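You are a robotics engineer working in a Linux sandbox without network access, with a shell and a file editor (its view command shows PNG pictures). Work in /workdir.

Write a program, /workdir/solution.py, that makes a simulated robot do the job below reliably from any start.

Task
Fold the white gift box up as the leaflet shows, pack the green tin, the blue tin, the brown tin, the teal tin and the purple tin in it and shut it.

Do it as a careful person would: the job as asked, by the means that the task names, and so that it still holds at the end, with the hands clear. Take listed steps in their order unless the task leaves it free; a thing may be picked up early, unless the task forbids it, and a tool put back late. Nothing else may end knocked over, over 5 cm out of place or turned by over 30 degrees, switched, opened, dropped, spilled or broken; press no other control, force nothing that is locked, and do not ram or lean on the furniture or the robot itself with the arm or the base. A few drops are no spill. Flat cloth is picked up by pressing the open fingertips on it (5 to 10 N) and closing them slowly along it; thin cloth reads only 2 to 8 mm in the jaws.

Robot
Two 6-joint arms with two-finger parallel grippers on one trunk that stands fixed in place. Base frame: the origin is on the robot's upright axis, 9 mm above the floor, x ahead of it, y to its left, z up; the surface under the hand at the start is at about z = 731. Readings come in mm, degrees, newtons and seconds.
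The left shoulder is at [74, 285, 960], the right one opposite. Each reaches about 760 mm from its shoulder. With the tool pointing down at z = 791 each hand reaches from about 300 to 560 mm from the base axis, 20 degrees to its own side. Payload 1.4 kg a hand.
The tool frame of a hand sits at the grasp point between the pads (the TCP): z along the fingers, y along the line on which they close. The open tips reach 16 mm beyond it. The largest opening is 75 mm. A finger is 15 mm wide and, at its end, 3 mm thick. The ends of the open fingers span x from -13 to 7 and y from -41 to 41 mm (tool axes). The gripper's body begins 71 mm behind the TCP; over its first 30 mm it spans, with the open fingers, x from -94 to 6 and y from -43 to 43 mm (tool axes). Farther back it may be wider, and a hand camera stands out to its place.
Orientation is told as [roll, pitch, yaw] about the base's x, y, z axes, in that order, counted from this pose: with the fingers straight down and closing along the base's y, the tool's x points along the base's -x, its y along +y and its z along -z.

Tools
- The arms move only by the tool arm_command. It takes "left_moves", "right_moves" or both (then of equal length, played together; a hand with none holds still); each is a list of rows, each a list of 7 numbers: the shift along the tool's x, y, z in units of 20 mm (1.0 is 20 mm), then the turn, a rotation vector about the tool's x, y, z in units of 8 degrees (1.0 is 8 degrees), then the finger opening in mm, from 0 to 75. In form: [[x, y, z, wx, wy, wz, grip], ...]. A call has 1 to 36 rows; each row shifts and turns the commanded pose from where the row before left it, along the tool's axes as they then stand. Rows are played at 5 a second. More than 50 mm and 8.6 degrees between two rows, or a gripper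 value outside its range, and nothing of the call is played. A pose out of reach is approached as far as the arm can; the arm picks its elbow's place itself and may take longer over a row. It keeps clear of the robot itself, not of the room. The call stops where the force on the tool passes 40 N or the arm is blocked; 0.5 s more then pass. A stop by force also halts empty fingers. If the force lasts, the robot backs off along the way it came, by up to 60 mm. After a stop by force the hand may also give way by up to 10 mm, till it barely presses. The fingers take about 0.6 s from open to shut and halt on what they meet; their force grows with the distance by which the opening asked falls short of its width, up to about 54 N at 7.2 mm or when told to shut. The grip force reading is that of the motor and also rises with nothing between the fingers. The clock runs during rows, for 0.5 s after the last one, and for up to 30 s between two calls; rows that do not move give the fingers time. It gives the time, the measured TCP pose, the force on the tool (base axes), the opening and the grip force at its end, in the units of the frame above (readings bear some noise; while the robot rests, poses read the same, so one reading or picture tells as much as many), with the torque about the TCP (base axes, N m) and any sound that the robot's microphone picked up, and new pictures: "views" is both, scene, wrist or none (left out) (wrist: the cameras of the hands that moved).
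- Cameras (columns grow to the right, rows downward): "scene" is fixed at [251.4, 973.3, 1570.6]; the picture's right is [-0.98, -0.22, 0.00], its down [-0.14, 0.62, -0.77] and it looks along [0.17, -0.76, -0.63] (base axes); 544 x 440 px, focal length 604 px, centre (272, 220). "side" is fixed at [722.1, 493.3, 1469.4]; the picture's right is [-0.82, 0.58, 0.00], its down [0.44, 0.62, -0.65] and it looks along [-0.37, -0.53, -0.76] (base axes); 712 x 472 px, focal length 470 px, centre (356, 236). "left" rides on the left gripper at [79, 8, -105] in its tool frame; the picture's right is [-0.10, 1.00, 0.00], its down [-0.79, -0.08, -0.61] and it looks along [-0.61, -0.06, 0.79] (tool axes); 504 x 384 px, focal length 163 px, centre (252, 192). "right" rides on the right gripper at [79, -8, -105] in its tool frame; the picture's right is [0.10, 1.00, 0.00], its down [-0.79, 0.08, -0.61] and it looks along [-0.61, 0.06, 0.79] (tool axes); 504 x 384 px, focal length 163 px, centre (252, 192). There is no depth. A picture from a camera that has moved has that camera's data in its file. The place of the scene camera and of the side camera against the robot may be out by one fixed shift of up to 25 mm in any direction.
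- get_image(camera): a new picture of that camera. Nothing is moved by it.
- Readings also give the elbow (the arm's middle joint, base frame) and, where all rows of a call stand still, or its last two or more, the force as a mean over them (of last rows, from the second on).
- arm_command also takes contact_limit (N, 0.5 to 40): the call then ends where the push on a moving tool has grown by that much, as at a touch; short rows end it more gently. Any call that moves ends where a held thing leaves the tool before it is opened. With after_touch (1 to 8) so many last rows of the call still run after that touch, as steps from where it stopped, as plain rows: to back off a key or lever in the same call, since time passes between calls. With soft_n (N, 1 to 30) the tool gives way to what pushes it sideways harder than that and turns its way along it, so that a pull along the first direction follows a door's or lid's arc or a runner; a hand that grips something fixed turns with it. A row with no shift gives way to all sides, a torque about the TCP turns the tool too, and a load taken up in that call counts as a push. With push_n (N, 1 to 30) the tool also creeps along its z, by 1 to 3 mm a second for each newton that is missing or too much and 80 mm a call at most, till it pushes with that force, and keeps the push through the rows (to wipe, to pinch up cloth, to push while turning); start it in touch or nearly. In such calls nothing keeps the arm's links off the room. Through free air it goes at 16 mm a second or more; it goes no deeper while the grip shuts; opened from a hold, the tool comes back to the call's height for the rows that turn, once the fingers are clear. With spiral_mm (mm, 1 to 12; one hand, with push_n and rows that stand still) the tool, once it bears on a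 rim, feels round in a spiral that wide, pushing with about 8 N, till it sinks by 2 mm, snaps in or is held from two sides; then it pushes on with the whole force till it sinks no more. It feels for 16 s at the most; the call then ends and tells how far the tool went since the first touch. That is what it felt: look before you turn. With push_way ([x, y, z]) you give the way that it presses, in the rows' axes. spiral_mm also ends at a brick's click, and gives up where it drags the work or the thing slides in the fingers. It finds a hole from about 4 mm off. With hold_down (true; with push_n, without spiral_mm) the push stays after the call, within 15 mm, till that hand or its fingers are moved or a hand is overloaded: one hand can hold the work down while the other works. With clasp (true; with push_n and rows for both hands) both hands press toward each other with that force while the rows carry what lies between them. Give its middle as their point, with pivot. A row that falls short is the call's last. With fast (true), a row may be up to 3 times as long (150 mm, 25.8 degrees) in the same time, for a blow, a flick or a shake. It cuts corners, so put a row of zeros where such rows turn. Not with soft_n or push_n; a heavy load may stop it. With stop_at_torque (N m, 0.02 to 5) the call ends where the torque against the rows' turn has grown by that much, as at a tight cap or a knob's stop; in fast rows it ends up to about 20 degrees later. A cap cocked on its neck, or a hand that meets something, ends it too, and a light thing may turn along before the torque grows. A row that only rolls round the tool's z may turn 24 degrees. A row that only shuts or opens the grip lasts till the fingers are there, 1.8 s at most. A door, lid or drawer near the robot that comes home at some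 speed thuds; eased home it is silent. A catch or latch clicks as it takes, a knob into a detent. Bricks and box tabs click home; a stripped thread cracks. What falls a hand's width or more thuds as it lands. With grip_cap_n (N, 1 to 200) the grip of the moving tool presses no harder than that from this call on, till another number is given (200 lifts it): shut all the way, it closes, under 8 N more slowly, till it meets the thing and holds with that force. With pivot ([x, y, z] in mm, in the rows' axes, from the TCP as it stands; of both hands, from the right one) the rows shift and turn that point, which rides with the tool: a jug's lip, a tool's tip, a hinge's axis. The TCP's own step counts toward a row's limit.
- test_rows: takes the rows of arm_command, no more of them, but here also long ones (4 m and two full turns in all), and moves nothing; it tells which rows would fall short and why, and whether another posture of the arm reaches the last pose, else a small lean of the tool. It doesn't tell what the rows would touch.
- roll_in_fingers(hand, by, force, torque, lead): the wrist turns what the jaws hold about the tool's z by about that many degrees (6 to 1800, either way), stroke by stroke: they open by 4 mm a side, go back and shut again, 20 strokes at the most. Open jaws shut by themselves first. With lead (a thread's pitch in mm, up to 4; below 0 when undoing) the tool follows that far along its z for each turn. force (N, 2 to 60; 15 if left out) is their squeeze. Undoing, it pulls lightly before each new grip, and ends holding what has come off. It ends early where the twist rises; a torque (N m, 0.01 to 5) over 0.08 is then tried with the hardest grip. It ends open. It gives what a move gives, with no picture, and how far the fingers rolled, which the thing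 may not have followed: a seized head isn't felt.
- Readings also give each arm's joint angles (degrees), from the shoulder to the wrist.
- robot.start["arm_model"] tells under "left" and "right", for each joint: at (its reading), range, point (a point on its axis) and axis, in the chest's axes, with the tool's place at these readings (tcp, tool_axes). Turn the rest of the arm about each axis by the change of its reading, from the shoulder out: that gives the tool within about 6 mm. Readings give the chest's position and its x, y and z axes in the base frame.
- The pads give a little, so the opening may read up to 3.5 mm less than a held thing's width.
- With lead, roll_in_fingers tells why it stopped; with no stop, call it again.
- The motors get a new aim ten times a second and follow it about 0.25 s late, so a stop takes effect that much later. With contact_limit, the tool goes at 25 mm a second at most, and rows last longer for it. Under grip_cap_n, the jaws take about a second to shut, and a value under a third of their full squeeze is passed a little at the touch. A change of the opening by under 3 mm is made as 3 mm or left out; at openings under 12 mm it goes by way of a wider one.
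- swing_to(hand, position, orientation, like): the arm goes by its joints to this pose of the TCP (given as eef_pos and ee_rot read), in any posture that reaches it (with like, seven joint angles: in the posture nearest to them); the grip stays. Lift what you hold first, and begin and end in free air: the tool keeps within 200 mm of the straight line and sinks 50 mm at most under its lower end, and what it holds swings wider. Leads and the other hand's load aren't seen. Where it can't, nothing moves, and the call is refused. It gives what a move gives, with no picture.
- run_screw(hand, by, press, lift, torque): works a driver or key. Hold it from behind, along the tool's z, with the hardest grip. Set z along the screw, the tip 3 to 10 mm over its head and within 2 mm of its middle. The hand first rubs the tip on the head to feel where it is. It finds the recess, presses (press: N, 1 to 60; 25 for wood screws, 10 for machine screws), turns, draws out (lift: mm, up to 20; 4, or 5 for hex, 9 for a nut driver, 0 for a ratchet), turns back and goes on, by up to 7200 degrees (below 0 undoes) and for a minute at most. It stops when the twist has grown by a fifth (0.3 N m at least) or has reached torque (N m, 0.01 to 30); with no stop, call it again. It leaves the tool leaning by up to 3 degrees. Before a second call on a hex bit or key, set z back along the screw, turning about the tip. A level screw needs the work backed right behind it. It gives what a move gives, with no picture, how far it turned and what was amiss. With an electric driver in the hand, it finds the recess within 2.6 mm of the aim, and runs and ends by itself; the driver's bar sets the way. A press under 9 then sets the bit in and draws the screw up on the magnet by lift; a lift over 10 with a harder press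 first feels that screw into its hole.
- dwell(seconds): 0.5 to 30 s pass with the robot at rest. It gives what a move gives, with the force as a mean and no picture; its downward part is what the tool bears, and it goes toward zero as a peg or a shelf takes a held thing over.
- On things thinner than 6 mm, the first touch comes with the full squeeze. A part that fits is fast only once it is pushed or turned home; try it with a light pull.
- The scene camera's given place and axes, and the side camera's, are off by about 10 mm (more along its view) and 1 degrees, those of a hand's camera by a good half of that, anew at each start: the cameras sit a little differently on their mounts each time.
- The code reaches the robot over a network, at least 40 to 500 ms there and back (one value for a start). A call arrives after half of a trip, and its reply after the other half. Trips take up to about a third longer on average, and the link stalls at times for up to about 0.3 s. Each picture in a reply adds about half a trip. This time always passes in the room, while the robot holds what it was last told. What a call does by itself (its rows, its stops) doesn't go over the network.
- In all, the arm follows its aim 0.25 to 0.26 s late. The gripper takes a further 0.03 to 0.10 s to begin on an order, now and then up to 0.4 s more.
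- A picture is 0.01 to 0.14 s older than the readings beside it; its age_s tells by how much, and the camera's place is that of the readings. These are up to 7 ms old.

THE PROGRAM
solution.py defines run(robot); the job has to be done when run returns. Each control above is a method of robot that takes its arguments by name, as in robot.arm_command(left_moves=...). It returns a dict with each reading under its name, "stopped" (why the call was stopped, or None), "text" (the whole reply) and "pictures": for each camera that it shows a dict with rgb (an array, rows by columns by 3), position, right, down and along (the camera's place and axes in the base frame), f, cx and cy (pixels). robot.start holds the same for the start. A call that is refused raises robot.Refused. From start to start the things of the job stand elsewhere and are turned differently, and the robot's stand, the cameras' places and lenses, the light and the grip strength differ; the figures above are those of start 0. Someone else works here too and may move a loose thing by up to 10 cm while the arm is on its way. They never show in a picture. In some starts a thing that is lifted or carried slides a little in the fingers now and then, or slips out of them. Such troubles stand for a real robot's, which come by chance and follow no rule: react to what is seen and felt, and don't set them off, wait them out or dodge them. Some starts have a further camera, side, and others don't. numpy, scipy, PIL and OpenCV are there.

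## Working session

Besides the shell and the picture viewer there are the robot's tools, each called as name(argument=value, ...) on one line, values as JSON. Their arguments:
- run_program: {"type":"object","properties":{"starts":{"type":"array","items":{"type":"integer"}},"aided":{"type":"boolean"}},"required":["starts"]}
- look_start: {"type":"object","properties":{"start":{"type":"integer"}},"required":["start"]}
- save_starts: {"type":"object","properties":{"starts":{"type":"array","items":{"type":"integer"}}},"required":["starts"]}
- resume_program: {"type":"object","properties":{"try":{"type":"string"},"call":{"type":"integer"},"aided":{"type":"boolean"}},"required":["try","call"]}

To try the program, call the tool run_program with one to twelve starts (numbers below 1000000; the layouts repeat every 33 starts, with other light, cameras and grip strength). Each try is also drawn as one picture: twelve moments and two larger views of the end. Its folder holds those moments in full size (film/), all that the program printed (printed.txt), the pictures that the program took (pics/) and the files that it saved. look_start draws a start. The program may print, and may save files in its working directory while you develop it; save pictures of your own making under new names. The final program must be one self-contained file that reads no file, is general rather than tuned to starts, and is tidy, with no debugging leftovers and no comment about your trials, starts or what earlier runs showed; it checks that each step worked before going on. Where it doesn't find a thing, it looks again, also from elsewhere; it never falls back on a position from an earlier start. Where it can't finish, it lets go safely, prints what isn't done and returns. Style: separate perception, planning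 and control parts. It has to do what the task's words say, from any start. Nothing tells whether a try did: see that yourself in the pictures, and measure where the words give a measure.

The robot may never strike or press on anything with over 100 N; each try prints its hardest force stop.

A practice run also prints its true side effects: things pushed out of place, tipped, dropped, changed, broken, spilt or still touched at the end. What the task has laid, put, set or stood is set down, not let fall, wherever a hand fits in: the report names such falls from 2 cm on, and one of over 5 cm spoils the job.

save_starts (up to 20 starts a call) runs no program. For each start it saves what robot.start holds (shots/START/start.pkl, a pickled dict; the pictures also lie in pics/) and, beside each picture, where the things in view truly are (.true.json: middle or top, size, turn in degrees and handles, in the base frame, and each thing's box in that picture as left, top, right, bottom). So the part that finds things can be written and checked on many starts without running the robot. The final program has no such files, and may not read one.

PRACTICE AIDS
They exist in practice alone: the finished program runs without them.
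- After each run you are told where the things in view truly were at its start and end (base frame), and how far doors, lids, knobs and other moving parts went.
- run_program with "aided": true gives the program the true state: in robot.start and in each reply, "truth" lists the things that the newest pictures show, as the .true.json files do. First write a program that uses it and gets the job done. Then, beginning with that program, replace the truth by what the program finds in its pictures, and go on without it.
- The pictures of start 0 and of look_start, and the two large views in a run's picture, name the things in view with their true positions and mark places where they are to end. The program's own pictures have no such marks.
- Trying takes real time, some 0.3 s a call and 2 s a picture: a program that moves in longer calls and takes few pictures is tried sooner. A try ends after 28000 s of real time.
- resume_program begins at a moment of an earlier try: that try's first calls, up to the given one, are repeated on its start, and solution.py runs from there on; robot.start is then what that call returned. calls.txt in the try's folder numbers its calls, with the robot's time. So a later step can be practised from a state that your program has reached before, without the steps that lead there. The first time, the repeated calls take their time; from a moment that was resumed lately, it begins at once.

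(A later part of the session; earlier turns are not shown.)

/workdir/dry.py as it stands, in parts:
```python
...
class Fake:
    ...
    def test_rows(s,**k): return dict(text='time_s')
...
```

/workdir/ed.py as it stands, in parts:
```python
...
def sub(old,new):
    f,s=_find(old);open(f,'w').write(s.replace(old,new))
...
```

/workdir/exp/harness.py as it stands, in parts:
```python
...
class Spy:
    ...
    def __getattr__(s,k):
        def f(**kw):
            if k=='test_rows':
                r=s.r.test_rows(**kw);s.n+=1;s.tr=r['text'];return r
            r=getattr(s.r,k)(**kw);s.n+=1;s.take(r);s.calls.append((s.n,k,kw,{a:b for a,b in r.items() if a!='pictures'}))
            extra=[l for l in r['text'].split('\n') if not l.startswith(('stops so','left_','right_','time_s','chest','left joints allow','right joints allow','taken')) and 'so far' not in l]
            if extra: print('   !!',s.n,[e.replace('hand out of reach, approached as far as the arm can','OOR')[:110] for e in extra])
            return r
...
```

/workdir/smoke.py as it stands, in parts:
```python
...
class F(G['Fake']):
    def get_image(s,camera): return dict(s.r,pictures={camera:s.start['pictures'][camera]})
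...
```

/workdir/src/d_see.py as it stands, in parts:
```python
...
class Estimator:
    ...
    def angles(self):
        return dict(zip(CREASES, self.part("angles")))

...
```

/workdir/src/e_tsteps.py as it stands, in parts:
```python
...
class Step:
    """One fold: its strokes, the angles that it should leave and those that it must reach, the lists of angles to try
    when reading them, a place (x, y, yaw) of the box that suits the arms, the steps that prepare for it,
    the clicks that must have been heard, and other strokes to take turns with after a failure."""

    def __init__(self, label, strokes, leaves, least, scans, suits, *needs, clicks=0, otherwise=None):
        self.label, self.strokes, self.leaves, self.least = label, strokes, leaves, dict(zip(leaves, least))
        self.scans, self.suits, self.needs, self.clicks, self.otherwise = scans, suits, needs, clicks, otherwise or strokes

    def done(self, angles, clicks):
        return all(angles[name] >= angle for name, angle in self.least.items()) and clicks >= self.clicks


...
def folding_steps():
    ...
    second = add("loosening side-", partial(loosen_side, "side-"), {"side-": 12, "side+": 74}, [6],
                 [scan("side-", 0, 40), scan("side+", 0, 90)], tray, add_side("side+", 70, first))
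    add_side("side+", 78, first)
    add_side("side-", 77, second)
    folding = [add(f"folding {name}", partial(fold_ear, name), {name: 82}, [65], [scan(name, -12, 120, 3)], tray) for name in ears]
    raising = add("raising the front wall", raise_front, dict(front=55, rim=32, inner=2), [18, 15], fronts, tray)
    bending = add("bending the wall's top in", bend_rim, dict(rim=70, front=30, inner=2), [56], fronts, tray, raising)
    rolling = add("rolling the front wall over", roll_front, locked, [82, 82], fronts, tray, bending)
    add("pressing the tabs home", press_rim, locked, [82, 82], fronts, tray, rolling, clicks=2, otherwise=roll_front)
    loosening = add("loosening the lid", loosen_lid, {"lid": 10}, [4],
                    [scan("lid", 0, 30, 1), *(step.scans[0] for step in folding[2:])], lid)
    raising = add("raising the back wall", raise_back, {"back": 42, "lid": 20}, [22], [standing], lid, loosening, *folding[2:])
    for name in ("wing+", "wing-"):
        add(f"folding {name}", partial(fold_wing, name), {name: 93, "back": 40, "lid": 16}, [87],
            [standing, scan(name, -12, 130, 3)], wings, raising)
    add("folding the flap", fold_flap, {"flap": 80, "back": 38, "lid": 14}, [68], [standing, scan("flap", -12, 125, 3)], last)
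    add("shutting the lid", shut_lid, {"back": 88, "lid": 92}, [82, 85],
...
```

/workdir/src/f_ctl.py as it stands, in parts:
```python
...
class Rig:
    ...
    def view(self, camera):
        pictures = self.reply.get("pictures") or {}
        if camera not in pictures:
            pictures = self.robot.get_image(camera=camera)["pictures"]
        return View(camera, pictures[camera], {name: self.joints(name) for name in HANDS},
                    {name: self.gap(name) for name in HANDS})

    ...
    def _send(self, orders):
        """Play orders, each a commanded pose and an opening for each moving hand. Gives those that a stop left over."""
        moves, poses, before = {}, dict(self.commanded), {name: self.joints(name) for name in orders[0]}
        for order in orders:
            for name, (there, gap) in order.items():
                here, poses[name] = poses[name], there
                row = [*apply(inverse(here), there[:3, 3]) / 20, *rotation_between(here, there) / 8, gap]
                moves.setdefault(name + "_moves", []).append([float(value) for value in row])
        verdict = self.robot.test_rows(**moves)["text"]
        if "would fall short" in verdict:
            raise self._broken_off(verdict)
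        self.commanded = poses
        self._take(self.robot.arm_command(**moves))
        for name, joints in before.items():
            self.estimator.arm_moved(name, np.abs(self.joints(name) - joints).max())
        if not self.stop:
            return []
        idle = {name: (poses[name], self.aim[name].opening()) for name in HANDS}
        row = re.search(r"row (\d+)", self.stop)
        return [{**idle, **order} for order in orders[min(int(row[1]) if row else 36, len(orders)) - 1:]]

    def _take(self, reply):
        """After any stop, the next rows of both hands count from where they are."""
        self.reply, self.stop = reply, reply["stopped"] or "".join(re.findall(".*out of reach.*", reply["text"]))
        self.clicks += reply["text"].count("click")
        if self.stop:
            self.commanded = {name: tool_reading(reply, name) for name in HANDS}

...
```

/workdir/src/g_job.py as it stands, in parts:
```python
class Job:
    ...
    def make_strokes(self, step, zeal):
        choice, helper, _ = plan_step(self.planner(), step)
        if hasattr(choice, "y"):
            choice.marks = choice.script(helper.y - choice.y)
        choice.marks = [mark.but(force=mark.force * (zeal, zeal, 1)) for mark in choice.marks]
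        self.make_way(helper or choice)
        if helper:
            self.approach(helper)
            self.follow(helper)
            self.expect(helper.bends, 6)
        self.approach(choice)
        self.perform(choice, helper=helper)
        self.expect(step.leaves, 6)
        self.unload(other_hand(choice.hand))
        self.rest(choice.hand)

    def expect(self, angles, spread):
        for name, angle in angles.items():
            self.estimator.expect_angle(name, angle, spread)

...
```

```bash
cd /workdir && cat ed.py mk.sh sm.py && python3 - <<'E'
exec(open('/workdir/ed.py').read())
sub('''            pictures = self.robot.get_image(camera=camera)["pictures"]''','''            pictures = self._listen(self.robot.get_image(camera=camera))["pictures"]''')
sub('''        verdict = self.robot.test_rows(**moves)["text"]''','''        verdict = self._listen(self.robot.test_rows(**moves))["text"]''')
sub('''    def _take(self, reply):
        """After any stop, the next rows of both hands count from where they are."""
        self.reply, self.stop = reply, reply["stopped"] or "".join(re.findall(".*out of reach.*", reply["text"]))
        self.clicks += reply["text"].count("click")
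''','''    def _listen(self, reply):
        self.clicks += reply["text"].count("click")
        return reply

    def _take(self, reply):
        """After any stop, the next rows of both hands count from where they are."""
        self.reply, self.stop = self._listen(reply), reply["stopped"] or "".join(re.findall(".*out of reach.*", reply["text"]))
''')
sub('''    the clicks that must have been heard, and other strokes to take turns with after a failure."""

    def __init__(self, label, strokes, leaves, least, scans, suits, *needs, clicks=0, otherwise=None):
        self.label, self.strokes, self.leaves, self.least = label, strokes, leaves, dict(zip(leaves, least))
        self.scans, self.suits, self.needs, self.clicks, self.otherwise = scans, suits, needs, clicks, otherwise or strokes

    def done(self, angles, clicks):
        return all(angles[name] >= angle for name, angle in self.least.items()) and clicks >= self.clicks
''','''    how often it is made while no click has been heard, and other strokes to take turns with."""

    def __init__(self, label, strokes, leaves, least, scans, suits, *needs, silent_turns=0, otherwise=None):
        self.label, self.strokes, self.leaves, self.least = label, strokes, leaves, dict(zip(leaves, least))
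        self.scans, self.suits, self.needs = scans, suits, needs
        self.silent_turns, self.otherwise = silent_turns, otherwise or strokes

    def done(self, angles, clicks):
        return all(angles[name] >= angle for name, angle in self.least.items()) and (clicks >= 2 or self.silent_turns <= 0)
''')
sub('rolling, clicks=2, otherwise=roll_front)','rolling, silent_turns=3, otherwise=roll_front)')
sub('''        self.expect(step.leaves, 6)
''','''        self.expect(step.leaves, 6)
        step.silent_turns -= 1
''')
E
sed -i "s/r=s.r.test_rows(\*\*kw);s.n+=1;s.tr=r\['text'\];return r/r=s.r.test_rows(**kw);s.n+=1;s.tr=r['text'];'heard' in s.tr and print('   !! test_rows',s.n,s.tr[-80:]);return r/" exp/harness.py && ./mk.sh "" && python3 -c "import solution" && cat src/e_plan.py
```

```text
import glob,re
def _find(old):
    fs=[f for f in glob.glob('/workdir/src/*.py') if old in open(f).read()]
    assert len(fs)==1 and open(fs[0]).read().count(old)==1,(old,fs)
    return fs[0],open(fs[0]).read()
def sub(old,new):
    f,s=_find(old);open(f,'w').write(s.replace(old,new))
def redef(head,new):
    """replace the def/class that begins with head (incl. indentation) by new"""
    f,s=_find('\n'+head);a=s.index('\n'+head)+1;ind=len(head)-len(head.lstrip())
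    m=re.compile(r'\n\n+ {0,%d}\S'%ind).search(s,a);b=m.start() if m else len(s.rstrip('\n'))
    open(f,'w').write(s[:a]+new.strip('\n')+s[b:] if new else s[:a].rstrip('\n')+s[b:])
cd /workdir; cat src/*.py exp/harness.py > solution.py; echo "$1" >> solution.py; [ -n "$2" ] && cat exp/$2.py >> solution.py; python3 -m py_compile solution.py
"""compact summary: sm.py RUNPREFIX [from step]"""
import sys,glob,re
lo=int(sys.argv[2]) if len(sys.argv)>2 else 0
hi=int(sys.argv[3]) if len(sys.argv)>3 else 99
for d in sorted(glob.glob('/workdir/runs/'+sys.argv[1]+'*')):
    out=[];at=-1;seen={}
    for l in open(d+'/printed.txt'):
        l=l.rstrip()
        m=re.match(r'(\d+) .*#(\d+)$',l)
        if m: at=int(m[1]);out.append([at,f'{at}#{m[2]}',[]]);continue
        if not out: out.append([lo,'',[]])
        if l.startswith('  check'):
            it=re.findall(r'([a-z ]+[+-]?)=(-?\d+)/(-?\d+|nan)',l.split(']')[-1]);t=[]
            for k,a,b in it:
                k=k.strip()
                if seen.get(k) is None or abs(seen[k][0]-float(a))>4 or abs(seen[k][1]-float(b))>4:
                    t.append(k.replace('front ear','fe').replace('back ear','be').replace('side','s')+a+('/'+b if not abs(float(a)-float(b))<=4 else ''));seen[k]=(float(a),float(b))
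            out[-1][2].append('('+' '.join(t)+')')
        elif l.startswith('  goal'): out[-1][2].append('G'+l[7:].replace(' []','').replace("'",''))
        elif l.startswith('   !!'):
            if 'held thing' not in l: out[-1][2].append('!'+l[6:70])
        elif l.startswith('END'): out[-1][2]+=[l[:22],'']
        elif l[:1] not in ' ': out[-1][2].append('<'+l.split(': ',1)[-1][:60]+'>')
    print('==',d.split('/')[-1],end=' ')
    for at,h,ev in out:
        if lo<=at<=hi:
            s=' '.join(ev);s=re.sub(r'((?:<[^>]*> )?\(\) )\1+',r'\1x ',s)
            print(h+' '+s if len(ev)>1 else f'{at}' if h else '',end=' | ' if len(ev)>1 else ' ')
    print()


# ---------------------------------------------------------------------------
# Planning
# ---------------------------------------------------------------------------

class Trouble(Exception):
    """A step can't be carried out."""


class OutOfReach(Trouble):
    """There is no room or reach for a step as things stand."""


class Aim:
    """Where a tool truly is to be, its opening, and the force (N) and torque (N m) that its fingertips exert."""

    def __init__(self, tool, gap, force=(0, 0, 0), torque=(0, 0, 0), shut=False, stride=30):
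        self.tool, self.gap, self.force, self.torque = tool, gap, vec(*force), vec(*torque)
        self.shut, self.stride = shut, stride

    def opening(self):
        return 0.0 if self.shut else np.clip(self.gap, 0, OPEN)

    def toward(self, other, share):
        return Aim(blend(self.tool, other.tool, share), self.gap + share * (other.gap - self.gap),
                   self.force + share * (other.force - self.force), self.torque + share * (other.torque - self.torque),
                   other.shut, other.stride)

    def placed(self, frame):
        return Aim(frame @ self.tool, self.gap, frame[:3, :3] @ self.force, frame[:3, :3] @ self.torque,
                   self.shut, self.stride)


class Mark:
    """One moment of a stroke, in box axes: a spot of the hand lies on a point, the hand is swung
    from the attitude that the planner picks for the stroke, and some creases have new angles.
    `carry` is how far the box has been moved by then, `stride` the longest step on the way there, and `support`
    the share of its force that a helping hand keeps. `then` is what follows: so many seconds of rest, a correction
    ("settle", "feel"), a check ("gripped", "arrived", "borne") or the helper's leaving ("alone")."""

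    SHUT_TIPS = np.array([(x, side * y, z) for side in (1, -1)
                          for x, y, z in ((5.7, 2, FINGER_END), (-8, 2, FINGER_END), (6.5, 4.5, 0), (-20, 4.5, 0))])

    def __init__(self, point, spot, gap, force=(0, 0, 0), **more):
        self.point, self.spot, self.gap, self.force = vec(*point), vec(*spot), gap, vec(*force)
        self.swing, self.carry, self.torque, self.angles = np.eye(3), np.eye(4), np.zeros(3), {}
        self.shut, self.against, self.stride, self.then, self.support = False, None, 30, None, 1.0
        vars(self).update(more)

    def but(self, **changes):
        return Mark(**{**vars(self), **changes})

    def tools(self, attitudes):
        tools = np.zeros(attitudes.shape[:-2] + (4, 4))
        tools[..., :3, :3] = self.swing @ attitudes
        tools[..., :3, 3] = self.point - tools[..., :3, :3] @ self.spot
        tools[..., 3, 3] = 1
        if self.against is not None:
            bulge = (self.against @ tools[..., :3, :3] @ (self.SHUT_TIPS - self.spot).T).max(-1)
            tools[..., :3, 3] -= bulge[..., None] * self.against
        return self.carry @ tools

    def aim(self, attitude):
        return Aim(self.tools(attitude), self.gap, self.force, self.torque, self.shut, self.stride)


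def ending(marks, then):
    return marks[:-1] + [marks[-1].but(then=then)]


class Option:
    """One way to make a stroke: its marks, the attitudes to choose from (with what each costs),
    and the panels that the fingers may come close to. It begins at least at the height `hover`,
    and its key marks are the ones checked for room."""

    def __init__(self, marks, attitudes, touching=tuple(PANELS), cost=0.0, hover=75, **details):
        self.hover = marks[0].but(point=np.maximum(marks[0].point, (-1e4, -1e4, hover)), stride=30, then=None)
        self.marks, self.touching, self.details = marks, touching, {"away": None, "bends": {}, **details}
        self.attitudes, self.costs = attitudes[0], attitudes[1] + cost
        marks = [self.hover] + marks
        traits = np.array([np.r_[apply(mark.carry, mark.point) - mark.spot, 4 * mark.force, mark.gap / 2,
                                 130 * (mark.carry[:3, :3] @ mark.swing).ravel()] for mark in marks])
        self.keys = [marks[index] for index in corners_of(traits, 14)]


def corners_of(line, tolerance):
    """Indices of the points that a polyline needs to keep its shape."""
    if len(line) < 3:
        return list(range(len(line)))
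    chord, offsets = line[-1] - line[0], line - line[0]
    strays = np.linalg.norm(offsets - np.clip(offsets @ chord / (chord @ chord + 1e-9), 0, 1)[:, None] * chord, axis=1)
    split = strays.argmax() if strays.max() > tolerance else len(line) // 2
    if strays.max() <= tolerance and np.linalg.norm(chord[:3]) < 80:
        return [0, len(line) - 1]
    return corners_of(line[:split + 1], tolerance)[:-1] + [split + k for k in corners_of(line[split:], tolerance)]


def attitudes(facings, pitches, rolls=(0,), cost=lambda facing, pitch, roll: (pitch / 80) ** 2 + (roll / 60) ** 2):
    grid = [(facing, pitch, roll) for facing in facings for pitch in pitches for roll in rolls]
    turns = Rotation.from_euler("ZXY", [(facing, roll, -pitch) for facing, pitch, roll in grid], degrees=True)
    return turns.as_matrix() @ np.diag([-1.0, 1, -1]), np.array([cost(*angles) for angles in grid])


def block_distance(points, low, high):
    return np.linalg.norm(np.maximum(0, np.maximum(low - points, points - high)), axis=-1)


def sphere_gaps(centres, radii, others):
    """Least gap between each set of spheres and the other spheres (x, y, z, radius)."""
    if not len(others):
        return np.full(centres.shape[:-2], 1e3)
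    squares = (centres ** 2).sum(-1)[..., None] - 2 * centres @ others[:, :3].T + (others[:, :3] ** 2).sum(1)
    return (np.sqrt(np.maximum(squares, 0)) - radii[:, None] - others[:, 3]).min((-1, -2))


class Planner:
    """Picks hand attitudes and ways that stay in reach and clear of the robot, the room and the box."""

    TRUNK = [CHEST, (vec(-80, -25, 0), vec(-15, 25, 1500)),
             (vec(0, 245, 850), vec(120, 355, 1005)), (vec(0, -355, 850), vec(120, -245, 1005))]
    ARMS_APART, MOST_GIVE = 12, 21
    TRAVEL_ROOM = {"reach": 8, "box": 26, "bench": 26, "trunk": 6, "tins": 22, "things": 16, "other arm": 10}

    def __init__(self, scene, without=(), box=None, angles=None):
        self.estimator, self.arms, self.bench, self.setbacks = scene.estimator, scene.estimator.arms, scene.bench, scene.setbacks
        self.tins = tin_spheres(scene.tins(without))
        self.box = self.estimator.box() if box is None else box
        self.angles = self.estimator.angles() if angles is None else angles

    def commands(self, hand, tools, mark=None):
        """The poses that have to be commanded, which are what the robot checks against itself."""
        arm, joints = self.arms[hand], self.estimator.readings_for(hand, tools)
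        if mark:
            joints = joints + arm.give(joints, self.box[:3, :3] @ mark.force, self.box[:3, :3] @ mark.torque)
        return arm.chain(joints)[0]

    def spheres(self, hand, commands, tools):
        """The room that an arm takes up, where it is commanded to be and where it is."""
        (commanded, actual), radii = self.arms[hand].hull(np.array([commands, tools]), OPEN)
        centres = np.concatenate([commanded, actual], -2)
        return np.concatenate([centres, np.r_[radii, radii - 8][:, None] + 0 * centres[..., :1]], -1)

    def clearances(self, hand, tools, gap, mark=None, touching=(), others=()):
        """How far (mm) tool poses stay from each kind of hindrance."""
        arm, commands = self.arms[hand], self.commands(hand, tools, mark)
        centres, radii = arm.hull(tools, gap)
        depth = arm.hand_hull(gap)[:, 2]
        count, bulky = len(depth), depth < (-35 if touching else 50)
        frames, to_box = panel_frames({**self.angles, **(mark.angles if mark else {})}), np.full(len(tools), 1e3)
        for name, panel in PANELS.items():
            local = apply(inverse(self.box @ (mark.carry if mark else np.eye(4)) @ frames[name]), centres)
            gaps = block_distance(local, panel.outline.min(0), panel.outline.max(0)) - np.minimum(radii, 42) - CARD / 2
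            if name in touching:
                gaps[:, np.flatnonzero(~bulky)] = 1e3
            to_box = np.minimum(to_box, gaps.min(1))
        checked = arm.hull(commands, OPEN)[0]
        own = np.linalg.norm(checked[:, :count, None] - checked[:, None, -4:], axis=-1) - radii[:count, None] - radii[-4:]
        trunk = [(block_distance(checked, *block) - radii)[:, :count + 3].min(1) for block in self.TRUNK]
        pressing = mark is not None and mark.force[2] < 0 and mark.point[2] < 10
        (joints, margins), readings = arm.solve(np.array([tools, commands])), self.estimator.readings_for(hand, tools)
        return {"edge": self.bench.inset(tools[:, :3] @ (*TIPS, 1)) - 8 + 1e3 * (not pressing),
                "reach": np.minimum(margins.min(0) - 2, 4 * (self.MOST_GIVE - np.abs(joints[1] - readings).max(-1))),
                "box": to_box,
                "bench": (centres[..., 2] - radii)[:, np.flatnonzero(bulky)].min(1) - self.box[2, 3] - 2,
                "trunk": np.min(trunk + [own.min((1, 2))], 0) - 12,
                "tins": sphere_gaps(centres[:, :count], radii[:count], self.tins) - 2,
                "things": (self.bench.room(centres) - np.minimum(radii, 42)).min(1) - 2,
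                "other arm": sphere_gaps(checked, radii, others) - self.ARMS_APART}

    @staticmethod
    def strain(clearances):
        """A cost that grows as clearances shrink, and steeply where they are used up."""
        scales = {"edge": 5, "reach": 6, "box": 4, "bench": 4, "trunk": 10, "tins": 6, "things": 8, "other arm": 14}
        return sum(np.exp(-np.maximum(gap, 0) / scales[kind]) + np.maximum(-gap, 0) for kind, gap in clearances.items())

    def misgivings(self, hand, tools):
        """A cost for strokes that begin much like one that has gone wrong."""
        return sum(1.5 * np.exp(-(((tools - tool)[:, :3] / (0.5, 0.5, 0.5, 60)) ** 2).sum((1, 2)))
                   for name, tool in self.setbacks if name == hand)

    def rank(self, options, hands=HANDS, others=None, keep=40):
        """The best choices of option, hand and attitude, cheapest first."""
        choices = []
        for option, hand in product(options, hands):
            tools = np.array([self.box @ mark.tools(option.attitudes) for mark in option.keys])
            alive, least = np.flatnonzero(self.arms[hand].solve(tools)[1].min(0) > 2), {}
            for mark, at_mark in zip(option.keys, tools):
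                if len(alive):
                    here = self.clearances(hand, at_mark[alive], mark.gap, mark, option.touching,
                                           (others or {}).get(hand, ()))
                    fair = np.min(list(here.values()), 0) > -6
                    least = {kind: np.minimum(gap, least.get(kind, gap))[fair] for kind, gap in here.items()}
                    alive = alive[fair]
            if len(alive):
                total = option.costs[alive] + self.strain(least) + self.misgivings(hand, tools[0, alive])
                choices += [SimpleNamespace(hand=hand, attitude=option.attitudes[alive[k]], cost=total[k],
                                            hover=option.hover, marks=option.marks, keys=option.keys,
                                            tools=tools[:, alive[k]],
                                            least={kind: gap[k] for kind, gap in least.items()},  # DEV
                                            **option.details) for k in np.argsort(total)[:keep]]
        return sorted(choices, key=lambda choice: choice.cost)

    def best(self, options, hands=HANDS, others=None):
        choices = self.rank(options, hands, others, keep=1)
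        if not choices:
            raise OutOfReach("no hand can get there")
        return choices[0]

    def best_alone(self, options):
        choice = self.best(options)
        return choice, None, choice.cost

    def best_pair(self, options, helpers, mismatch=lambda choice, helper: 0.0):
        """The cheapest pair of a stroke and a helping pose of the other hand that keep clear of each other;
        gives the two and their cost."""
        choices, helping, best = self.rank(options, keep=6), self.rank(helpers), (None, None, 14)
        for hand, other in (HANDS, HANDS[::-1]):
            mates = [helper for helper in helping if helper.hand == other][:400]
            if not mates:
                continue
            tools = np.array([mate.tools[-1] for mate in mates])
            hulls = self.spheres(other, self.commands(other, tools, mates[0].marks[-1]), tools)
            for choice in [choice for choice in choices if choice.hand == hand][:40]:
                total = choice.cost + np.array([mate.cost + mismatch(choice, mate) for mate in mates])
                alive, gaps = np.arange(len(mates)), np.full(len(mates), 1e3)
                for tool, mark in zip(choice.tools[::-1], choice.keys[::-1]):
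                    alive = alive[(total + self.strain({"other arm": gaps}))[alive] < best[2] - 0.03]
                    if len(alive):
                        spheres = np.column_stack(self.arms[hand].hull(self.commands(hand, tool, mark), OPEN))
                        gaps[alive] = np.minimum(gaps[alive], sphere_gaps(hulls[alive, :, :3], hulls[0, :, 3], spheres)
                                                 - self.ARMS_APART)
                total += self.strain({"other arm": gaps})
                if len(alive) and total[alive].min() < best[2]:
                    index = alive[total[alive].argmin()]
                    choice.least["other arm"] = gaps[index]  # DEV
                    best = (choice, mates[index], total[index])
        if best[0] is None:
            raise OutOfReach("the two hands can't get there together")
        return best

    def way(self, hand, start, goal, gap, others):
        """Tool poses along a clear way between two poses, straight in joint space between a few corners."""
        arm, random = self.arms[hand], np.random.default_rng(0)
        first, last = arm.solve(start)[0], arm.solve(goal)[0]

        def rate(corners):
            corners = [first, *corners, last]
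            joints = np.vstack([np.linspace(a, b, int(np.abs((b - a) * (1, 1, 1, 0.6, 0.5, 0.3)).max() / 1.5) + 2)[1:]
                                for a, b in zip(corners, corners[1:])])
            tools = arm.chain(joints)[0]
            gone = np.cumsum(np.linalg.norm(np.diff(np.vstack([first, joints]), axis=0), axis=1))
            share = np.minimum(1, np.minimum(gone, gone[-1] - gone) / 14)
            gaps = self.clearances(hand, tools, gap, others=others)
            nearer_end = (gone > gone[-1] / 2).astype(int)
            short = sum(np.maximum(0, room - (1 - share) * np.maximum(0, room + 2 - ends[kind][nearer_end]) - gaps[kind])
                        for kind, room in self.TRAVEL_ROOM.items())
            return short.max() + 0.1 * short.mean() + gone[-1] / 60, short.max(), corners[1:-1], tools

        def raised(tool, height):
            return np.clip(arm.solve(pose(None, (0, 0, height)) @ tool)[0], *inside)

        ends = self.clearances(hand, np.array([start, goal]), gap, others=others)
        if min(gaps[1] for gaps in ends.values()) < -12:
            raise Trouble(f"the {hand} hand has no room")
        inside = arm.limits[:, 0] + 6, arm.limits[:, 1] - 6
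        best = rate([])
        if best[1] > 1:
            top = max(start[2, 3], goal[2, 3])
            best = min([best] + [rate([raised(start, level - start[2, 3]), raised(goal, level - goal[2, 3])])
                                 for level in top + vec(0, 30, 70, 130)], key=lambda rated: rated[0])
        for attempt in range(400):
            if best[1] < 2 + attempt / 50:
                return best[3]
            corners = best[2] or [first + (last - first) * share for share in (0.3, 0.7)]
            size = random.choice([3, 8, 20]) * vec(1, 1, 1, 1.3, 1.3, 2)
            shared = random.normal(size=6) * size
            best = min(best, rate([np.clip(corner + shared * random.integers(2) + 0.5 * random.normal(size=6) * size,
                                           *inside) for corner in corners]), key=lambda rated: rated[0])
        raise Trouble(f"the {hand} hand has no clear way")
```

run_program(starts=[67,68,69,72,73,74,75,77,80,81,83,86], aided=true)

```text
start 67: the program ran to its end; ended at 1569 s after 907 calls; force stops 0; side effects: none; picture: runs/099_start67/film.png
truly, at the start (base frame, mm): white gift box middle [359.0, 98.0, 734.0], turned -25.0 degrees; tin middle [361.0, -276.0, 746.0], turned -158.0 degrees; white gift box inside top [360.0, 100.0, 736.0], turned -25.0 degrees; tin middle [504.0, -196.0, 746.0], turned -7.0 degrees; tin middle [434.0, -183.0, 746.0], turned 6.0 degrees; tin middle [253.0, -122.0, 746.0], turned -104.0 degrees; tin middle [656.0, -226.0, 746.0], turned -135.0 degrees; white gift box front wall middle [309.0, -8.0, 734.0], turned to -0.0 degrees (shut 90.0, open 0.0); white gift box left front ear middle [206.0, 38.0, 734.0], turned to -0.0 degrees (shut 90.0, open 0.0);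 white gift box wall top middle [298.0, -31.0, 734.0], turned to 0.0 degrees (shut 90.0, open 0.0); white gift box inner wall middle [287.0, -53.0, 734.0], turned to 0.0 degrees (shut 90.0, open 0.0); white gift box left side middle [257.0, 147.0, 734.0], turned to 0.0 degrees (shut 90.0, open 0.0); white gift box right front ear middle [410.0, -59.0, 734.0], turned to 0.0 degrees (shut 90.0, open 0.0); white gift box right side middle [462.0, 50.0, 734.0], turned to 0.0 degrees (shut 90.0, open 0.0); white gift box back wall middle [410.0, 205.0, 734.0], turned to 0.0 degrees (shut 90.0, open 0.0); white gift box left back ear middle [308.0, 253.0, 734.0], turned to 0.0 degrees (shut 90.0, open 0.0)
truly, at the end (base frame, mm): driftwood stick middle [391.0, -461.0, 741.0], turned -91.0 degrees; driftwood stick middle [271.0, -465.0, 741.0], turned -96.0 degrees; driftwood stick middle [330.0, -483.0, 741.0], turned -95.0 degrees; driftwood stick middle [449.0, -499.0, 741.0], turned -99.0 degrees; white gift box back wall middle [410.0, 131.0, 756.0], turned to 88.1 degrees (shut 90.0, open 0.0); new spool middle [396.0, 525.0, 753.0], turned 177.0 degrees; driftwood stick middle [510.0, -482.0, 741.0], turned -92.0 degrees; corroded spool middle [526.0, 518.0, 753.0], turned 177.0 degrees; drag knob middle [296.0, 530.0, 742.0], turned -93.0 degrees; white gift box lid middle [416.0, 41.0, 774.0], turned to 93.9 degrees (shut 90.0, open 0.0); stone tree base middle [386.0, -666.0, 862.0], turned -93.0 degrees; white gift box left lid wing middle [330.0, 33.0, 757.0], turned to 91.7 degrees (shut 90.0, open 0.0); white gift box right side middle [508.0, 40.0, 756.0], turned to 89.4 degrees (shut 90.0, open 0.0); white gift box left side middle [325.0, 28.0, 756.0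], turned to 89.4 degrees (shut 90.0, open 0.0); leaflet middle [695.0, 122.0, 865.0], turned -94.0 degrees; white gift box wall top middle [422.0, -59.0, 778.0], turned to 79.8 degrees (shut 90.0, open 0.0)
truly, parts that move: white gift box front wall turns from 90 (shut) to 0 (open) degrees: -0 at the start, -0.1 to 90.7 on the way, 89.4 at the end; white gift box left front ear turns from 90 (shut) to 0 (open) degrees: -0 at the start, -7.4 to 141.7 on the way, 89.8 at the end; white gift box wall top turns from 90 (shut) to 0 (open) degrees: 0 at the start, -0.1 to 122.3 on the way, 79.8 at the end; white gift box inner wall turns from 90 (shut) to 0 (open) degrees: 0 at the start, 0 to 104.2 on the way, 99.1 at the end; white gift box left side turns from 90 (shut) to 0 (open) degrees: 0 at the start, 0 to 137.9 on the way, 89.4 at the end; white gift box right front ear turns from 90 (shut) to 0 (open) degrees: 0 at the start, -7.4 to 136.2 on the way, 89.5 at the end; white gift box right side turns from 90 (shut) to 0 (open) degrees: 0 at the start, 0 to 137.9 on the way, 89.4 at the end; white gift box back wall turns from 90 (shut) to 0 (open) degrees: 0 at the start, 0 to 90.6 on the way, 88.1 at the end
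                                                                                                                                                                                                                                                                                                                                                                                                                                                                                                                                                                                                                                                                                                                                                                                                                                                                                                                                                                                                                                                                                                                                                                                                                                                                                                                                                                                                                                                                                                                                                                                                                                                                                                                                                                                                                                                                                                                                                                                                                                                                                                                                                                                                                                                                                                                                                                                                                                                                                                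                                                                                                  .

start 68: the program ran to its end; ended at 1814 s after 1014 calls; force stops 0; side effects: none; picture: runs/099_start68/film.png
truly, at the start (base frame, mm): white gift box middle [355.0, 39.0, 744.0], turned -1.0 degrees; tin middle [436.0, -219.0, 756.0], turned 89.0 degrees; white gift box inside top [355.0, 41.0, 746.0], turned -1.0 degrees; tin middle [262.0, -205.0, 756.0], turned -22.0 degrees; tin middle [545.0, -143.0, 756.0], turned -175.0 degrees; tin middle [643.0, -70.0, 756.0], turned 123.0 degrees; tin middle [559.0, -45.0, 756.0], turned 105.0 degrees; driftwood stick middle [407.0, -373.0, 751.0], turned -88.0 degrees; white gift box left side middle [242.0, 41.0, 744.0], turned to 0.0 degrees (shut 90.0, open 0.0); driftwood stick middle [347.0, -398.0, 751.0], turned -92.0 degrees; driftwood stick middle [287.0, -383.0, 751.0], turned -93.0 degrees; white gift box left back ear middle [244.0, 159.0, 744.0], turned to 0.0 degrees (shut 90.0, open 0.0); white gift box inner wall middle [353.0, -128.0, 744.0], turned to 0.0 degrees (shut 90.0, open 0.0); white gift box back wall middle [357.0, 158.0, 744.0], turned to -0.0 degrees (shut 90.0, open 0.0); white gift box wall top middle [353.0, -104.0, 744.0], turned to 0.0 degrees (shut 90.0, open 0.0); driftwood stick middle [467.0, -409.0, 751.0], turned -96.0 degrees
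truly, at the end (base frame, mm): driftwood stick middle [347.0, -398.0, 751.0], turned -92.0 degrees; driftwood stick middle [287.0, -383.0, 751.0], turned -93.0 degrees; driftwood stick middle [407.0, -373.0, 751.0], turned -88.0 degrees; driftwood stick middle [467.0, -409.0, 751.0], turned -96.0 degrees; driftwood stick middle [527.0, -389.0, 751.0], turned -89.0 degrees; stone tree base middle [412.0, -578.0, 872.0], turned -90.0 degrees; white gift box back wall middle [400.0, 134.0, 766.0], turned to 87.8 degrees (shut 90.0, open 0.0); drag knob middle [266.0, 612.0, 752.0], turned -90.0 degrees; new spool middle [366.0, 612.0, 763.0], turned 180.0 degrees; white gift box left side middle [316.0, 30.0, 766.0], turned to 89.5 degrees (shut 90.0, open 0.0); white gift box wall top middle [414.0, -57.0, 788.0], turned to 82.3 degrees (shut 90.0, open 0.0); white gift box lid middle [407.0, 43.0, 784.0], turned to 94.3 degrees (shut 90.0, open 0.0); white gift box front wall middle [415.0, -60.0, 766.0], turned to 89.4 degrees (shut 90.0, open 0.0); white gift box inner wall middle [414.0, -53.0, 767.0], turned to 96.6 degrees (shut 90.0, open 0.0); leaflet middle [626.0, 233.0, 875.0], turned -82.0 degrees; white gift box right lid wing middle [493.0, 47.0, 767.0], turned to 93.1 degrees (shut 90.0, open 0.0)
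truly, parts that move: white gift box left side turns from 90 (shut) to 0 (open) degrees: 0 at the start, 0 to 137.2 on the way, 89.5 at the end; white gift box left back ear turns from 90 (shut) to 0 (open) degrees: 0 at the start, -1 to 133.6 on the way, 89.4 at the end; white gift box inner wall turns from 90 (shut) to 0 (open) degrees: 0 at the start, 0 to 109.5 on the way, 96.6 at the end; white gift box back wall turns from 90 (shut) to 0 (open) degrees: -0 at the start, -0.3 to 90.6 on the way, 87.8 at the end; white gift box wall top turns from 90 (shut) to 0 (open) degrees: 0 at the start, -0.1 to 121.7 on the way, 82.3 at the end; white gift box lid turns from 90 (shut) to 0 (open) degrees: 0 at the start, -0.2 to 94.3 on the way, 94.3 at the end; white gift box left lid wing turns from 90 (shut) to 0 (open) degrees: 0 at the start, 0 to 155.1 on the way, 92.3 at the end; white gift box right lid wing turns from 90 (shut) to 0 (open) degrees: 0 at the start, 0 to 156.5 on the way, 93.1 at the end
                                                                                                                                                                                                                                                                                                                                                                                                                                                                                                                                                                                                                                                                                                                                                                                                                                                                                                                                                                                                                                                                                                                                                                                                                                                                                                                                                                                                                                 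                                                                                                                                                                                                                                                                                                                                                                                                                                                                                                                                                                                                                                                                                                                                                                                                                                                                                                                                                                                                                                                                                                                                                                 .

start 69: the program ran to its end; ended at 1209 s after 605 calls; force stops 0; side effects: none; picture: runs/099_start69/film.png
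truly, at the start (base frame, mm): white gift box middle [474.0, 215.0, 738.0], turned -7.0 degrees; tin middle [316.0, -207.0, 749.0], turned 83.0 degrees; white gift box inside top [474.0, 217.0, 739.0], turned -7.0 degrees; tin middle [532.0, -39.0, 749.0], turned -153.0 degrees; tin middle [702.0, -126.0, 749.0], turned 63.0 degrees; tin middle [367.0, -115.0, 749.0], turned 13.0 degrees; tin middle [615.0, -169.0, 749.0], turned -10.0 degrees; stone tree base middle [444.0, -526.0, 866.0], turned -101.0 degrees; white gift box left front ear middle [347.0, 110.0, 738.0], turned to -0.0 degrees (shut 90.0, open 0.0); driftwood stick middle [414.0, -337.0, 745.0], turned -103.0 degrees; driftwood stick middle [464.0, -688.0, 745.0], turned -96.0 degrees; driftwood stick middle [359.0, -311.0, 745.0], turned -104.0 degrees; white gift box left side middle [361.0, 229.0, 738.0], turned to 0.0 degrees (shut 90.0, open 0.0); driftwood stick middle [478.0, -324.0, 745.0], turned -99.0 degrees; driftwood stick middle [531.0, -370.0, 745.0], turned -107.0 degrees; white gift box wall top middle [456.0, 73.0, 738.0], turned to -0.0 degrees (shut 90.0, open 0.0)
truly, at the end (base frame, mm): white gift box middle [417.0, 96.0, 738.0], turned 8.0 degrees; tin middle [316.0, -207.0, 749.0], turned 83.0 degrees; white gift box inside top [417.0, 98.0, 739.0], turned 8.0 degrees; tin middle [656.0, -63.0, 749.0], turned -155.0 degrees; tin middle [702.0, -126.0, 749.0], turned 63.0 degrees; tin middle [299.0, -285.0, 749.0], turned 12.0 degrees; tin middle [615.0, -169.0, 749.0], turned -10.0 degrees; white gift box lid flap middle [371.0, 433.0, 738.0], turned to 0.0 degrees (shut 90.0, open 0.0); driftwood stick middle [359.0, -311.0, 745.0], turned -104.0 degrees; driftwood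 stick middle [414.0, -337.0, 745.0], turned -103.0 degrees; white gift box lid middle [386.0, 326.0, 738.0], turned to 0.0 degrees (shut 90.0, open 0.0); white gift box right lid wing middle [488.0, 342.0, 738.0], turned to 1.2 degrees (shut 90.0, open 0.0); white gift box left lid wing middle [283.0, 315.0, 738.0], turned to 0.0 degrees (shut 90.0, open 0.0); driftwood stick middle [478.0, -324.0, 745.0], turned -99.0 degrees; stone tree base middle [444.0, -526.0, 866.0], turned -101.0 degrees; white gift box right back ear middle [495.0, 226.0, 759.0], turned to -1.0 degrees (shut 90.0, open 0.0)
truly, parts that move: white gift box left front ear turns from 90 (shut) to 0 (open) degrees: -0 at the start, -8.2 to 0.1 on the way, -0.9 at the end; white gift box left side turns from 90 (shut) to 0 (open) degrees: 0 at the start, -0.1 to 138.3 on the way, 68.6 at the end; white gift box wall top turns from 90 (shut) to 0 (open) degrees: -0 at the start, -0.1 to 0.2 on the way, -0 at the end; white gift box lid turns from 90 (shut) to 0 (open) degrees: 0 at the start, -0.1 to 0 on the way, 0 at the end; white gift box back wall turns from 90 (shut) to 0 (open) degrees: -0 at the start, -0 to 11.7 on the way, -0 at the end; white gift box left lid wing turns from 90 (shut) to 0 (open) degrees: 0 at the start, 0 to 0 on the way, 0 at the end; white gift box left back ear turns from 90 (shut) to 0 (open) degrees: 0 at the start, -8.2 to 0.1 on the way, -1 at the end; white gift box right lid wing turns from 90 (shut) to 0 (open) degrees: 0 at the start, 0 to 2.1 on the way, 1.2 at the end
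                                                                                                                                                                                                                                                                                                                                                                                                                                                                                                                                                                                                                                                                                                                                                                                                                                                                                                                                                                                                                                                                                                                                                                                                                                                                                                                                                                                                                                                                                                                                                                                                                                                                                                                                                                                                                                                                                                                                                                                                                                                                                                                                                                                                                                                                                                                                                                                                                                                                                                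                                                                                                  .

start 72: the program ran to its end; ended at 648 s after 386 calls; force stops 0; side effects: none; picture: runs/099_start72/film.png
truly, at the start (base frame, mm): white gift box middle [488.0, 249.0, 733.0], turned 15.0 degrees; tin middle [358.0, 40.0, 744.0], turned 159.0 degrees; white gift box inside top [487.0, 251.0, 734.0], turned 15.0 degrees; tin middle [484.0, 0.0, 744.0], turned -173.0 degrees; tin middle [343.0, -88.0, 744.0], turned -152.0 degrees; tin middle [615.0, 11.0, 744.0], turned -32.0 degrees; tin middle [710.0, 64.0, 744.0], turned 148.0 degrees; white gift box left side middle [378.0, 221.0, 733.0], turned to 0.0 degrees (shut 90.0, open 0.0); driftwood stick middle [406.0, -244.0, 740.0], turned -88.0 degrees; white gift box left back ear middle [349.0, 335.0, 733.0], turned to 0.0 degrees (shut 90.0, open 0.0); white gift box left front ear middle [408.0, 104.0, 733.0], turned to -0.0 degrees (shut 90.0, open 0.0); driftwood stick middle [467.0, -254.0, 740.0], turned -87.0 degrees; white gift box back wall middle [458.0, 364.0, 733.0], turned to -0.0 degrees (shut 90.0, open 0.0); driftwood stick middle [525.0, -224.0, 740.0], turned -83.0 degrees; white gift box left lid wing middle [329.0, 450.0, 733.0], turned to 0.0 degrees (shut 90.0, open 0.0); white gift box front wall middle [517.0, 135.0, 733.0], turned to -0.0 degrees (shut 90.0, open 0.0)
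truly, at the end (base frame, mm): white gift box middle [402.0, 59.0, 733.0], turned 8.0 degrees; tin middle [581.0, -120.0, 744.0], turned 148.0 degrees; white gift box inside top [401.0, 60.0, 734.0], turned 8.0 degrees; tin middle [652.0, -55.0, 744.0], turned -173.0 degrees; tin middle [343.0, -208.0, 744.0], turned -152.0 degrees; tin middle [618.0, 8.0, 744.0], turned -31.0 degrees; tin middle [710.0, 64.0, 744.0], turned 148.0 degrees; white gift box left lid wing middle [268.0, 277.0, 733.0], turned to 0.0 degrees (shut 90.0, open 0.0); white gift box lid middle [371.0, 288.0, 733.0], turned to 0.0 degrees (shut 90.0, open 0.0); white gift box lid flap middle [357.0, 396.0, 733.0], turned to 0.0 degrees (shut 90.0, open 0.0); driftwood stick middle [406.0, -244.0, 740.0], turned -88.0 degrees; white gift box right lid wing middle [474.0, 304.0, 733.0], turned to 0.0 degrees (shut 90.0, open 0.0); driftwood stick middle [467.0, -254.0, 740.0], turned -87.0 degrees; white gift box back wall middle [386.0, 176.0, 733.0], turned to -0.0 degrees (shut 90.0, open 0.0); white gift box left back ear middle [274.0, 160.0, 733.0], turned to 0.0 degrees (shut 90.0, open 0.0); stone tree base middle [547.0, -427.0, 861.0], turned -85.0 degrees
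truly, parts that move: white gift box left side turns from 90 (shut) to 0 (open) degrees: 0 at the start, -0.1 to 0.1 on the way, 0 at the end; white gift box left back ear turns from 90 (shut) to 0 (open) degrees: 0 at the start, 0 to 0 on the way, 0 at the end; white gift box left front ear turns from 90 (shut) to 0 (open) degrees: -0 at the start, -0 to -0 on the way, 0 at the end; white gift box back wall turns from 90 (shut) to 0 (open) degrees: -0 at the start, -0 to -0 on the way, -0 at the end; white gift box left lid wing turns from 90 (shut) to 0 (open) degrees: 0 at the start, 0 to 0 on the way, 0 at the end; white gift box front wall turns from 90 (shut) to 0 (open) degrees: -0 at the start, -0 to -0 on the way, 0 at the end; white gift box lid turns from 90 (shut) to 0 (open) degrees: 0 at the start, 0 to 0 on the way, 0 at the end; white gift box right lid wing turns from 90 (shut) to 0 (open) degrees: 0 at the start, 0 to 0 on the way, 0 at the end
                                                                                                                                                                                                                                                                                                                                                                                                                                                                                                                                                                                                                                                                                                                                                                                                                                                                                                                                                                                                                                                                                                                                                                                                                                                                                                                                                                                                                                                                             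                                                                                                                                                                                                                                                                                                                                                                                                                                                                                                                                                                                                                                                                                                                                                                                                                                                                                                                                                                                                                                                                                                                     .

start 73: the program ran to its end; ended at 2484 s after 1289 calls; force stops 1, the hardest at 40 N; side effects: none; picture: runs/099_start73/film.png
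truly, at the start (base frame, mm): white gift box middle [283.0, 291.0, 747.0], turned 39.0 degrees; tin middle [454.0, 31.0, 759.0], turned -42.0 degrees; white gift box inside top [282.0, 293.0, 749.0], turned 39.0 degrees; tin middle [514.0, 105.0, 759.0], turned -102.0 degrees; tin middle [548.0, 229.0, 759.0], turned 88.0 degrees; tin middle [673.0, 274.0, 759.0], turned 92.0 degrees; tin middle [654.0, 425.0, 759.0], turned 179.0 degrees; white gift box back wall middle [209.0, 384.0, 747.0], turned to -0.0 degrees (shut 90.0, open 0.0); white gift box right back ear middle [298.0, 454.0, 747.0], turned to 0.0 degrees (shut 90.0, open 0.0); white gift box right side middle [372.0, 362.0, 747.0], turned to 0.0 degrees (shut 90.0, open 0.0); white gift box left front ear middle [270.0, 127.0, 747.0], turned to 0.0 degrees (shut 90.0, open 0.0); white gift box left back ear middle [122.0, 313.0, 747.0], turned to 0.0 degrees (shut 90.0, open 0.0); white gift box left side middle [195.0, 221.0, 747.0], turned to 0.0 degrees (shut 90.0, open 0.0); white gift box lid middle [139.0, 472.0, 747.0], turned to 0.0 degrees (shut 90.0, open 0.0); white gift box front wall middle [357.0, 199.0, 747.0], turned to -0.0 degrees (shut 90.0, open 0.0); white gift box right lid wing middle [218.0, 539.0, 747.0], turned to 0.0 degrees (shut 90.0, open 0.0)
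truly, at the end (base frame, mm): white gift box middle [434.0, 112.0, 747.0], turned 14.0 degrees; leaflet middle [436.0, 632.0, 878.0], turned -40.0 degrees; white gift box back wall middle [410.0, 206.0, 769.0], turned to 87.7 degrees (shut 90.0, open 0.0); white gift box lid middle [432.0, 118.0, 787.0], turned to 94.4 degrees (shut 90.0, open 0.0); white gift box left lid wing middle [349.0, 95.0, 770.0], turned to 92.9 degrees (shut 90.0, open 0.0); white gift box left side middle [345.0, 89.0, 769.0], turned to 89.5 degrees (shut 90.0, open 0.0); white gift box right lid wing middle [516.0, 137.0, 770.0], turned to 92.1 degrees (shut 90.0, open 0.0); white gift box right side middle [522.0, 134.0, 769.0], turned to 89.5 degrees (shut 90.0, open 0.0)
truly, parts that move: white gift box back wall turns from 90 (shut) to 0 (open) degrees: -0 at the start, -0 to 90.6 on the way, 87.7 at the end; white gift box right back ear turns from 90 (shut) to 0 (open) degrees: 0 at the start, -9.8 to 142.9 on the way, 89.4 at the end; white gift box right side turns from 90 (shut) to 0 (open) degrees: 0 at the start, 0 to 139 on the way, 89.5 at the end; white gift box left front ear turns from 90 (shut) to 0 (open) degrees: 0 at the start, -6.7 to 133.4 on the way, 89.5 at the end; white gift box left back ear turns from 90 (shut) to 0 (open) degrees: 0 at the start, -6.7 to 131 on the way, 89.4 at the end; white gift box left side turns from 90 (shut) to 0 (open) degrees: 0 at the start, 0 to 137.6 on the way, 89.5 at the end; white gift box lid turns from 90 (shut) to 0 (open) degrees: 0 at the start, -1.6 to 94.4 on the way, 94.4 at the end; white gift box front wall turns from 90 (shut) to 0 (open) degrees: -0 at the start, -0.1 to 90.6 on the way, 89.4 at the end
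                                                                                                                                                                                                                                                                                                                                                                                                                                                                                                                                                                                                                                                                                                                                                                                                                                                                                                                                                                                                                                                                                                                                                                                                                                                                                                                                                                                                                                                                                                                                                                                                                                                                                                                                                                                                                                                                                                                                                                                                                                                                                                                                                                                                                                                                                                                                                                                                                                                                                                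                                                                                                  .

start 74: the program ran to its end; ended at 1640 s after 944 calls; force stops 1, the hardest at 48 N; side effects: none; picture: runs/099_start74/film.png
truly, at the start (base frame, mm): white gift box middle [515.0, -77.0, 745.0], turned -19.0 degrees; tin middle [321.0, -196.0, 756.0], turned 57.0 degrees; white gift box inside top [515.0, -75.0, 746.0], turned -19.0 degrees; tin middle [435.0, -388.0, 756.0], turned 163.0 degrees; tin middle [562.0, -368.0, 756.0], turned -37.0 degrees; tin middle [713.0, -382.0, 756.0], turned 149.0 degrees; tin middle [772.0, -271.0, 756.0], turned 76.0 degrees; white gift box left side middle [407.0, -41.0, 745.0], turned to 0.0 degrees (shut 90.0, open 0.0); white gift box left front ear middle [369.0, -155.0, 745.0], turned to 0.0 degrees (shut 90.0, open 0.0); white gift box inner wall middle [461.0, -236.0, 745.0], turned to 0.0 degrees (shut 90.0, open 0.0); white gift box wall top middle [469.0, -213.0, 745.0], turned to 0.0 degrees (shut 90.0, open 0.0); white gift box left back ear middle [445.0, 71.0, 745.0], turned to 0.0 degrees (shut 90.0, open 0.0); white gift box front wall middle [477.0, -189.0, 745.0], turned to -0.0 degrees (shut 90.0, open 0.0); driftwood stick middle [369.0, -519.0, 752.0], turned -100.0 degrees; white gift box left lid wing middle [491.0, 178.0, 745.0], turned to 0.0 degrees (shut 90.0, open 0.0); driftwood stick middle [427.0, -541.0, 752.0], turned -99.0 degrees
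truly, at the end (base frame, mm): white gift box middle [413.0, 21.0, 745.0], turned -2.0 degrees; tin middle [362.0, -22.0, 759.0], turned 57.0 degrees; white gift box inside top [413.0, 23.0, 746.0], turned -2.0 degrees; tin middle [368.0, 72.0, 759.0], turned 163.0 degrees; tin middle [415.0, 25.0, 759.0], turned -37.0 degrees; tin middle [453.0, -33.0, 771.0], turned 144.0 degrees; tin middle [772.0, -271.0, 756.0], turned 76.0 degrees; driftwood stick middle [369.0, -519.0, 752.0], turned -100.0 degrees; driftwood stick middle [427.0, -541.0, 752.0], turned -99.0 degrees; driftwood stick middle [490.0, -523.0, 752.0], turned -95.0 degrees; drag knob middle [464.0, 472.0, 753.0], turned -97.0 degrees; driftwood stick middle [545.0, -565.0, 752.0], turned -103.0 degrees; white gift box wall top middle [410.0, -72.0, 788.0], turned to 89.2 degrees (shut 90.0, open 0.0); white gift box front wall middle [410.0, -76.0, 767.0], turned to 89.3 degrees (shut 90.0, open 0.0); white gift box lid flap middle [420.0, 253.0, 928.0], turned to 79.7 degrees (shut 90.0, open 0.0); white gift box inner wall middle [410.0, -69.0, 767.0], turned to 89.9 degrees (shut 90.0, open 0.0)
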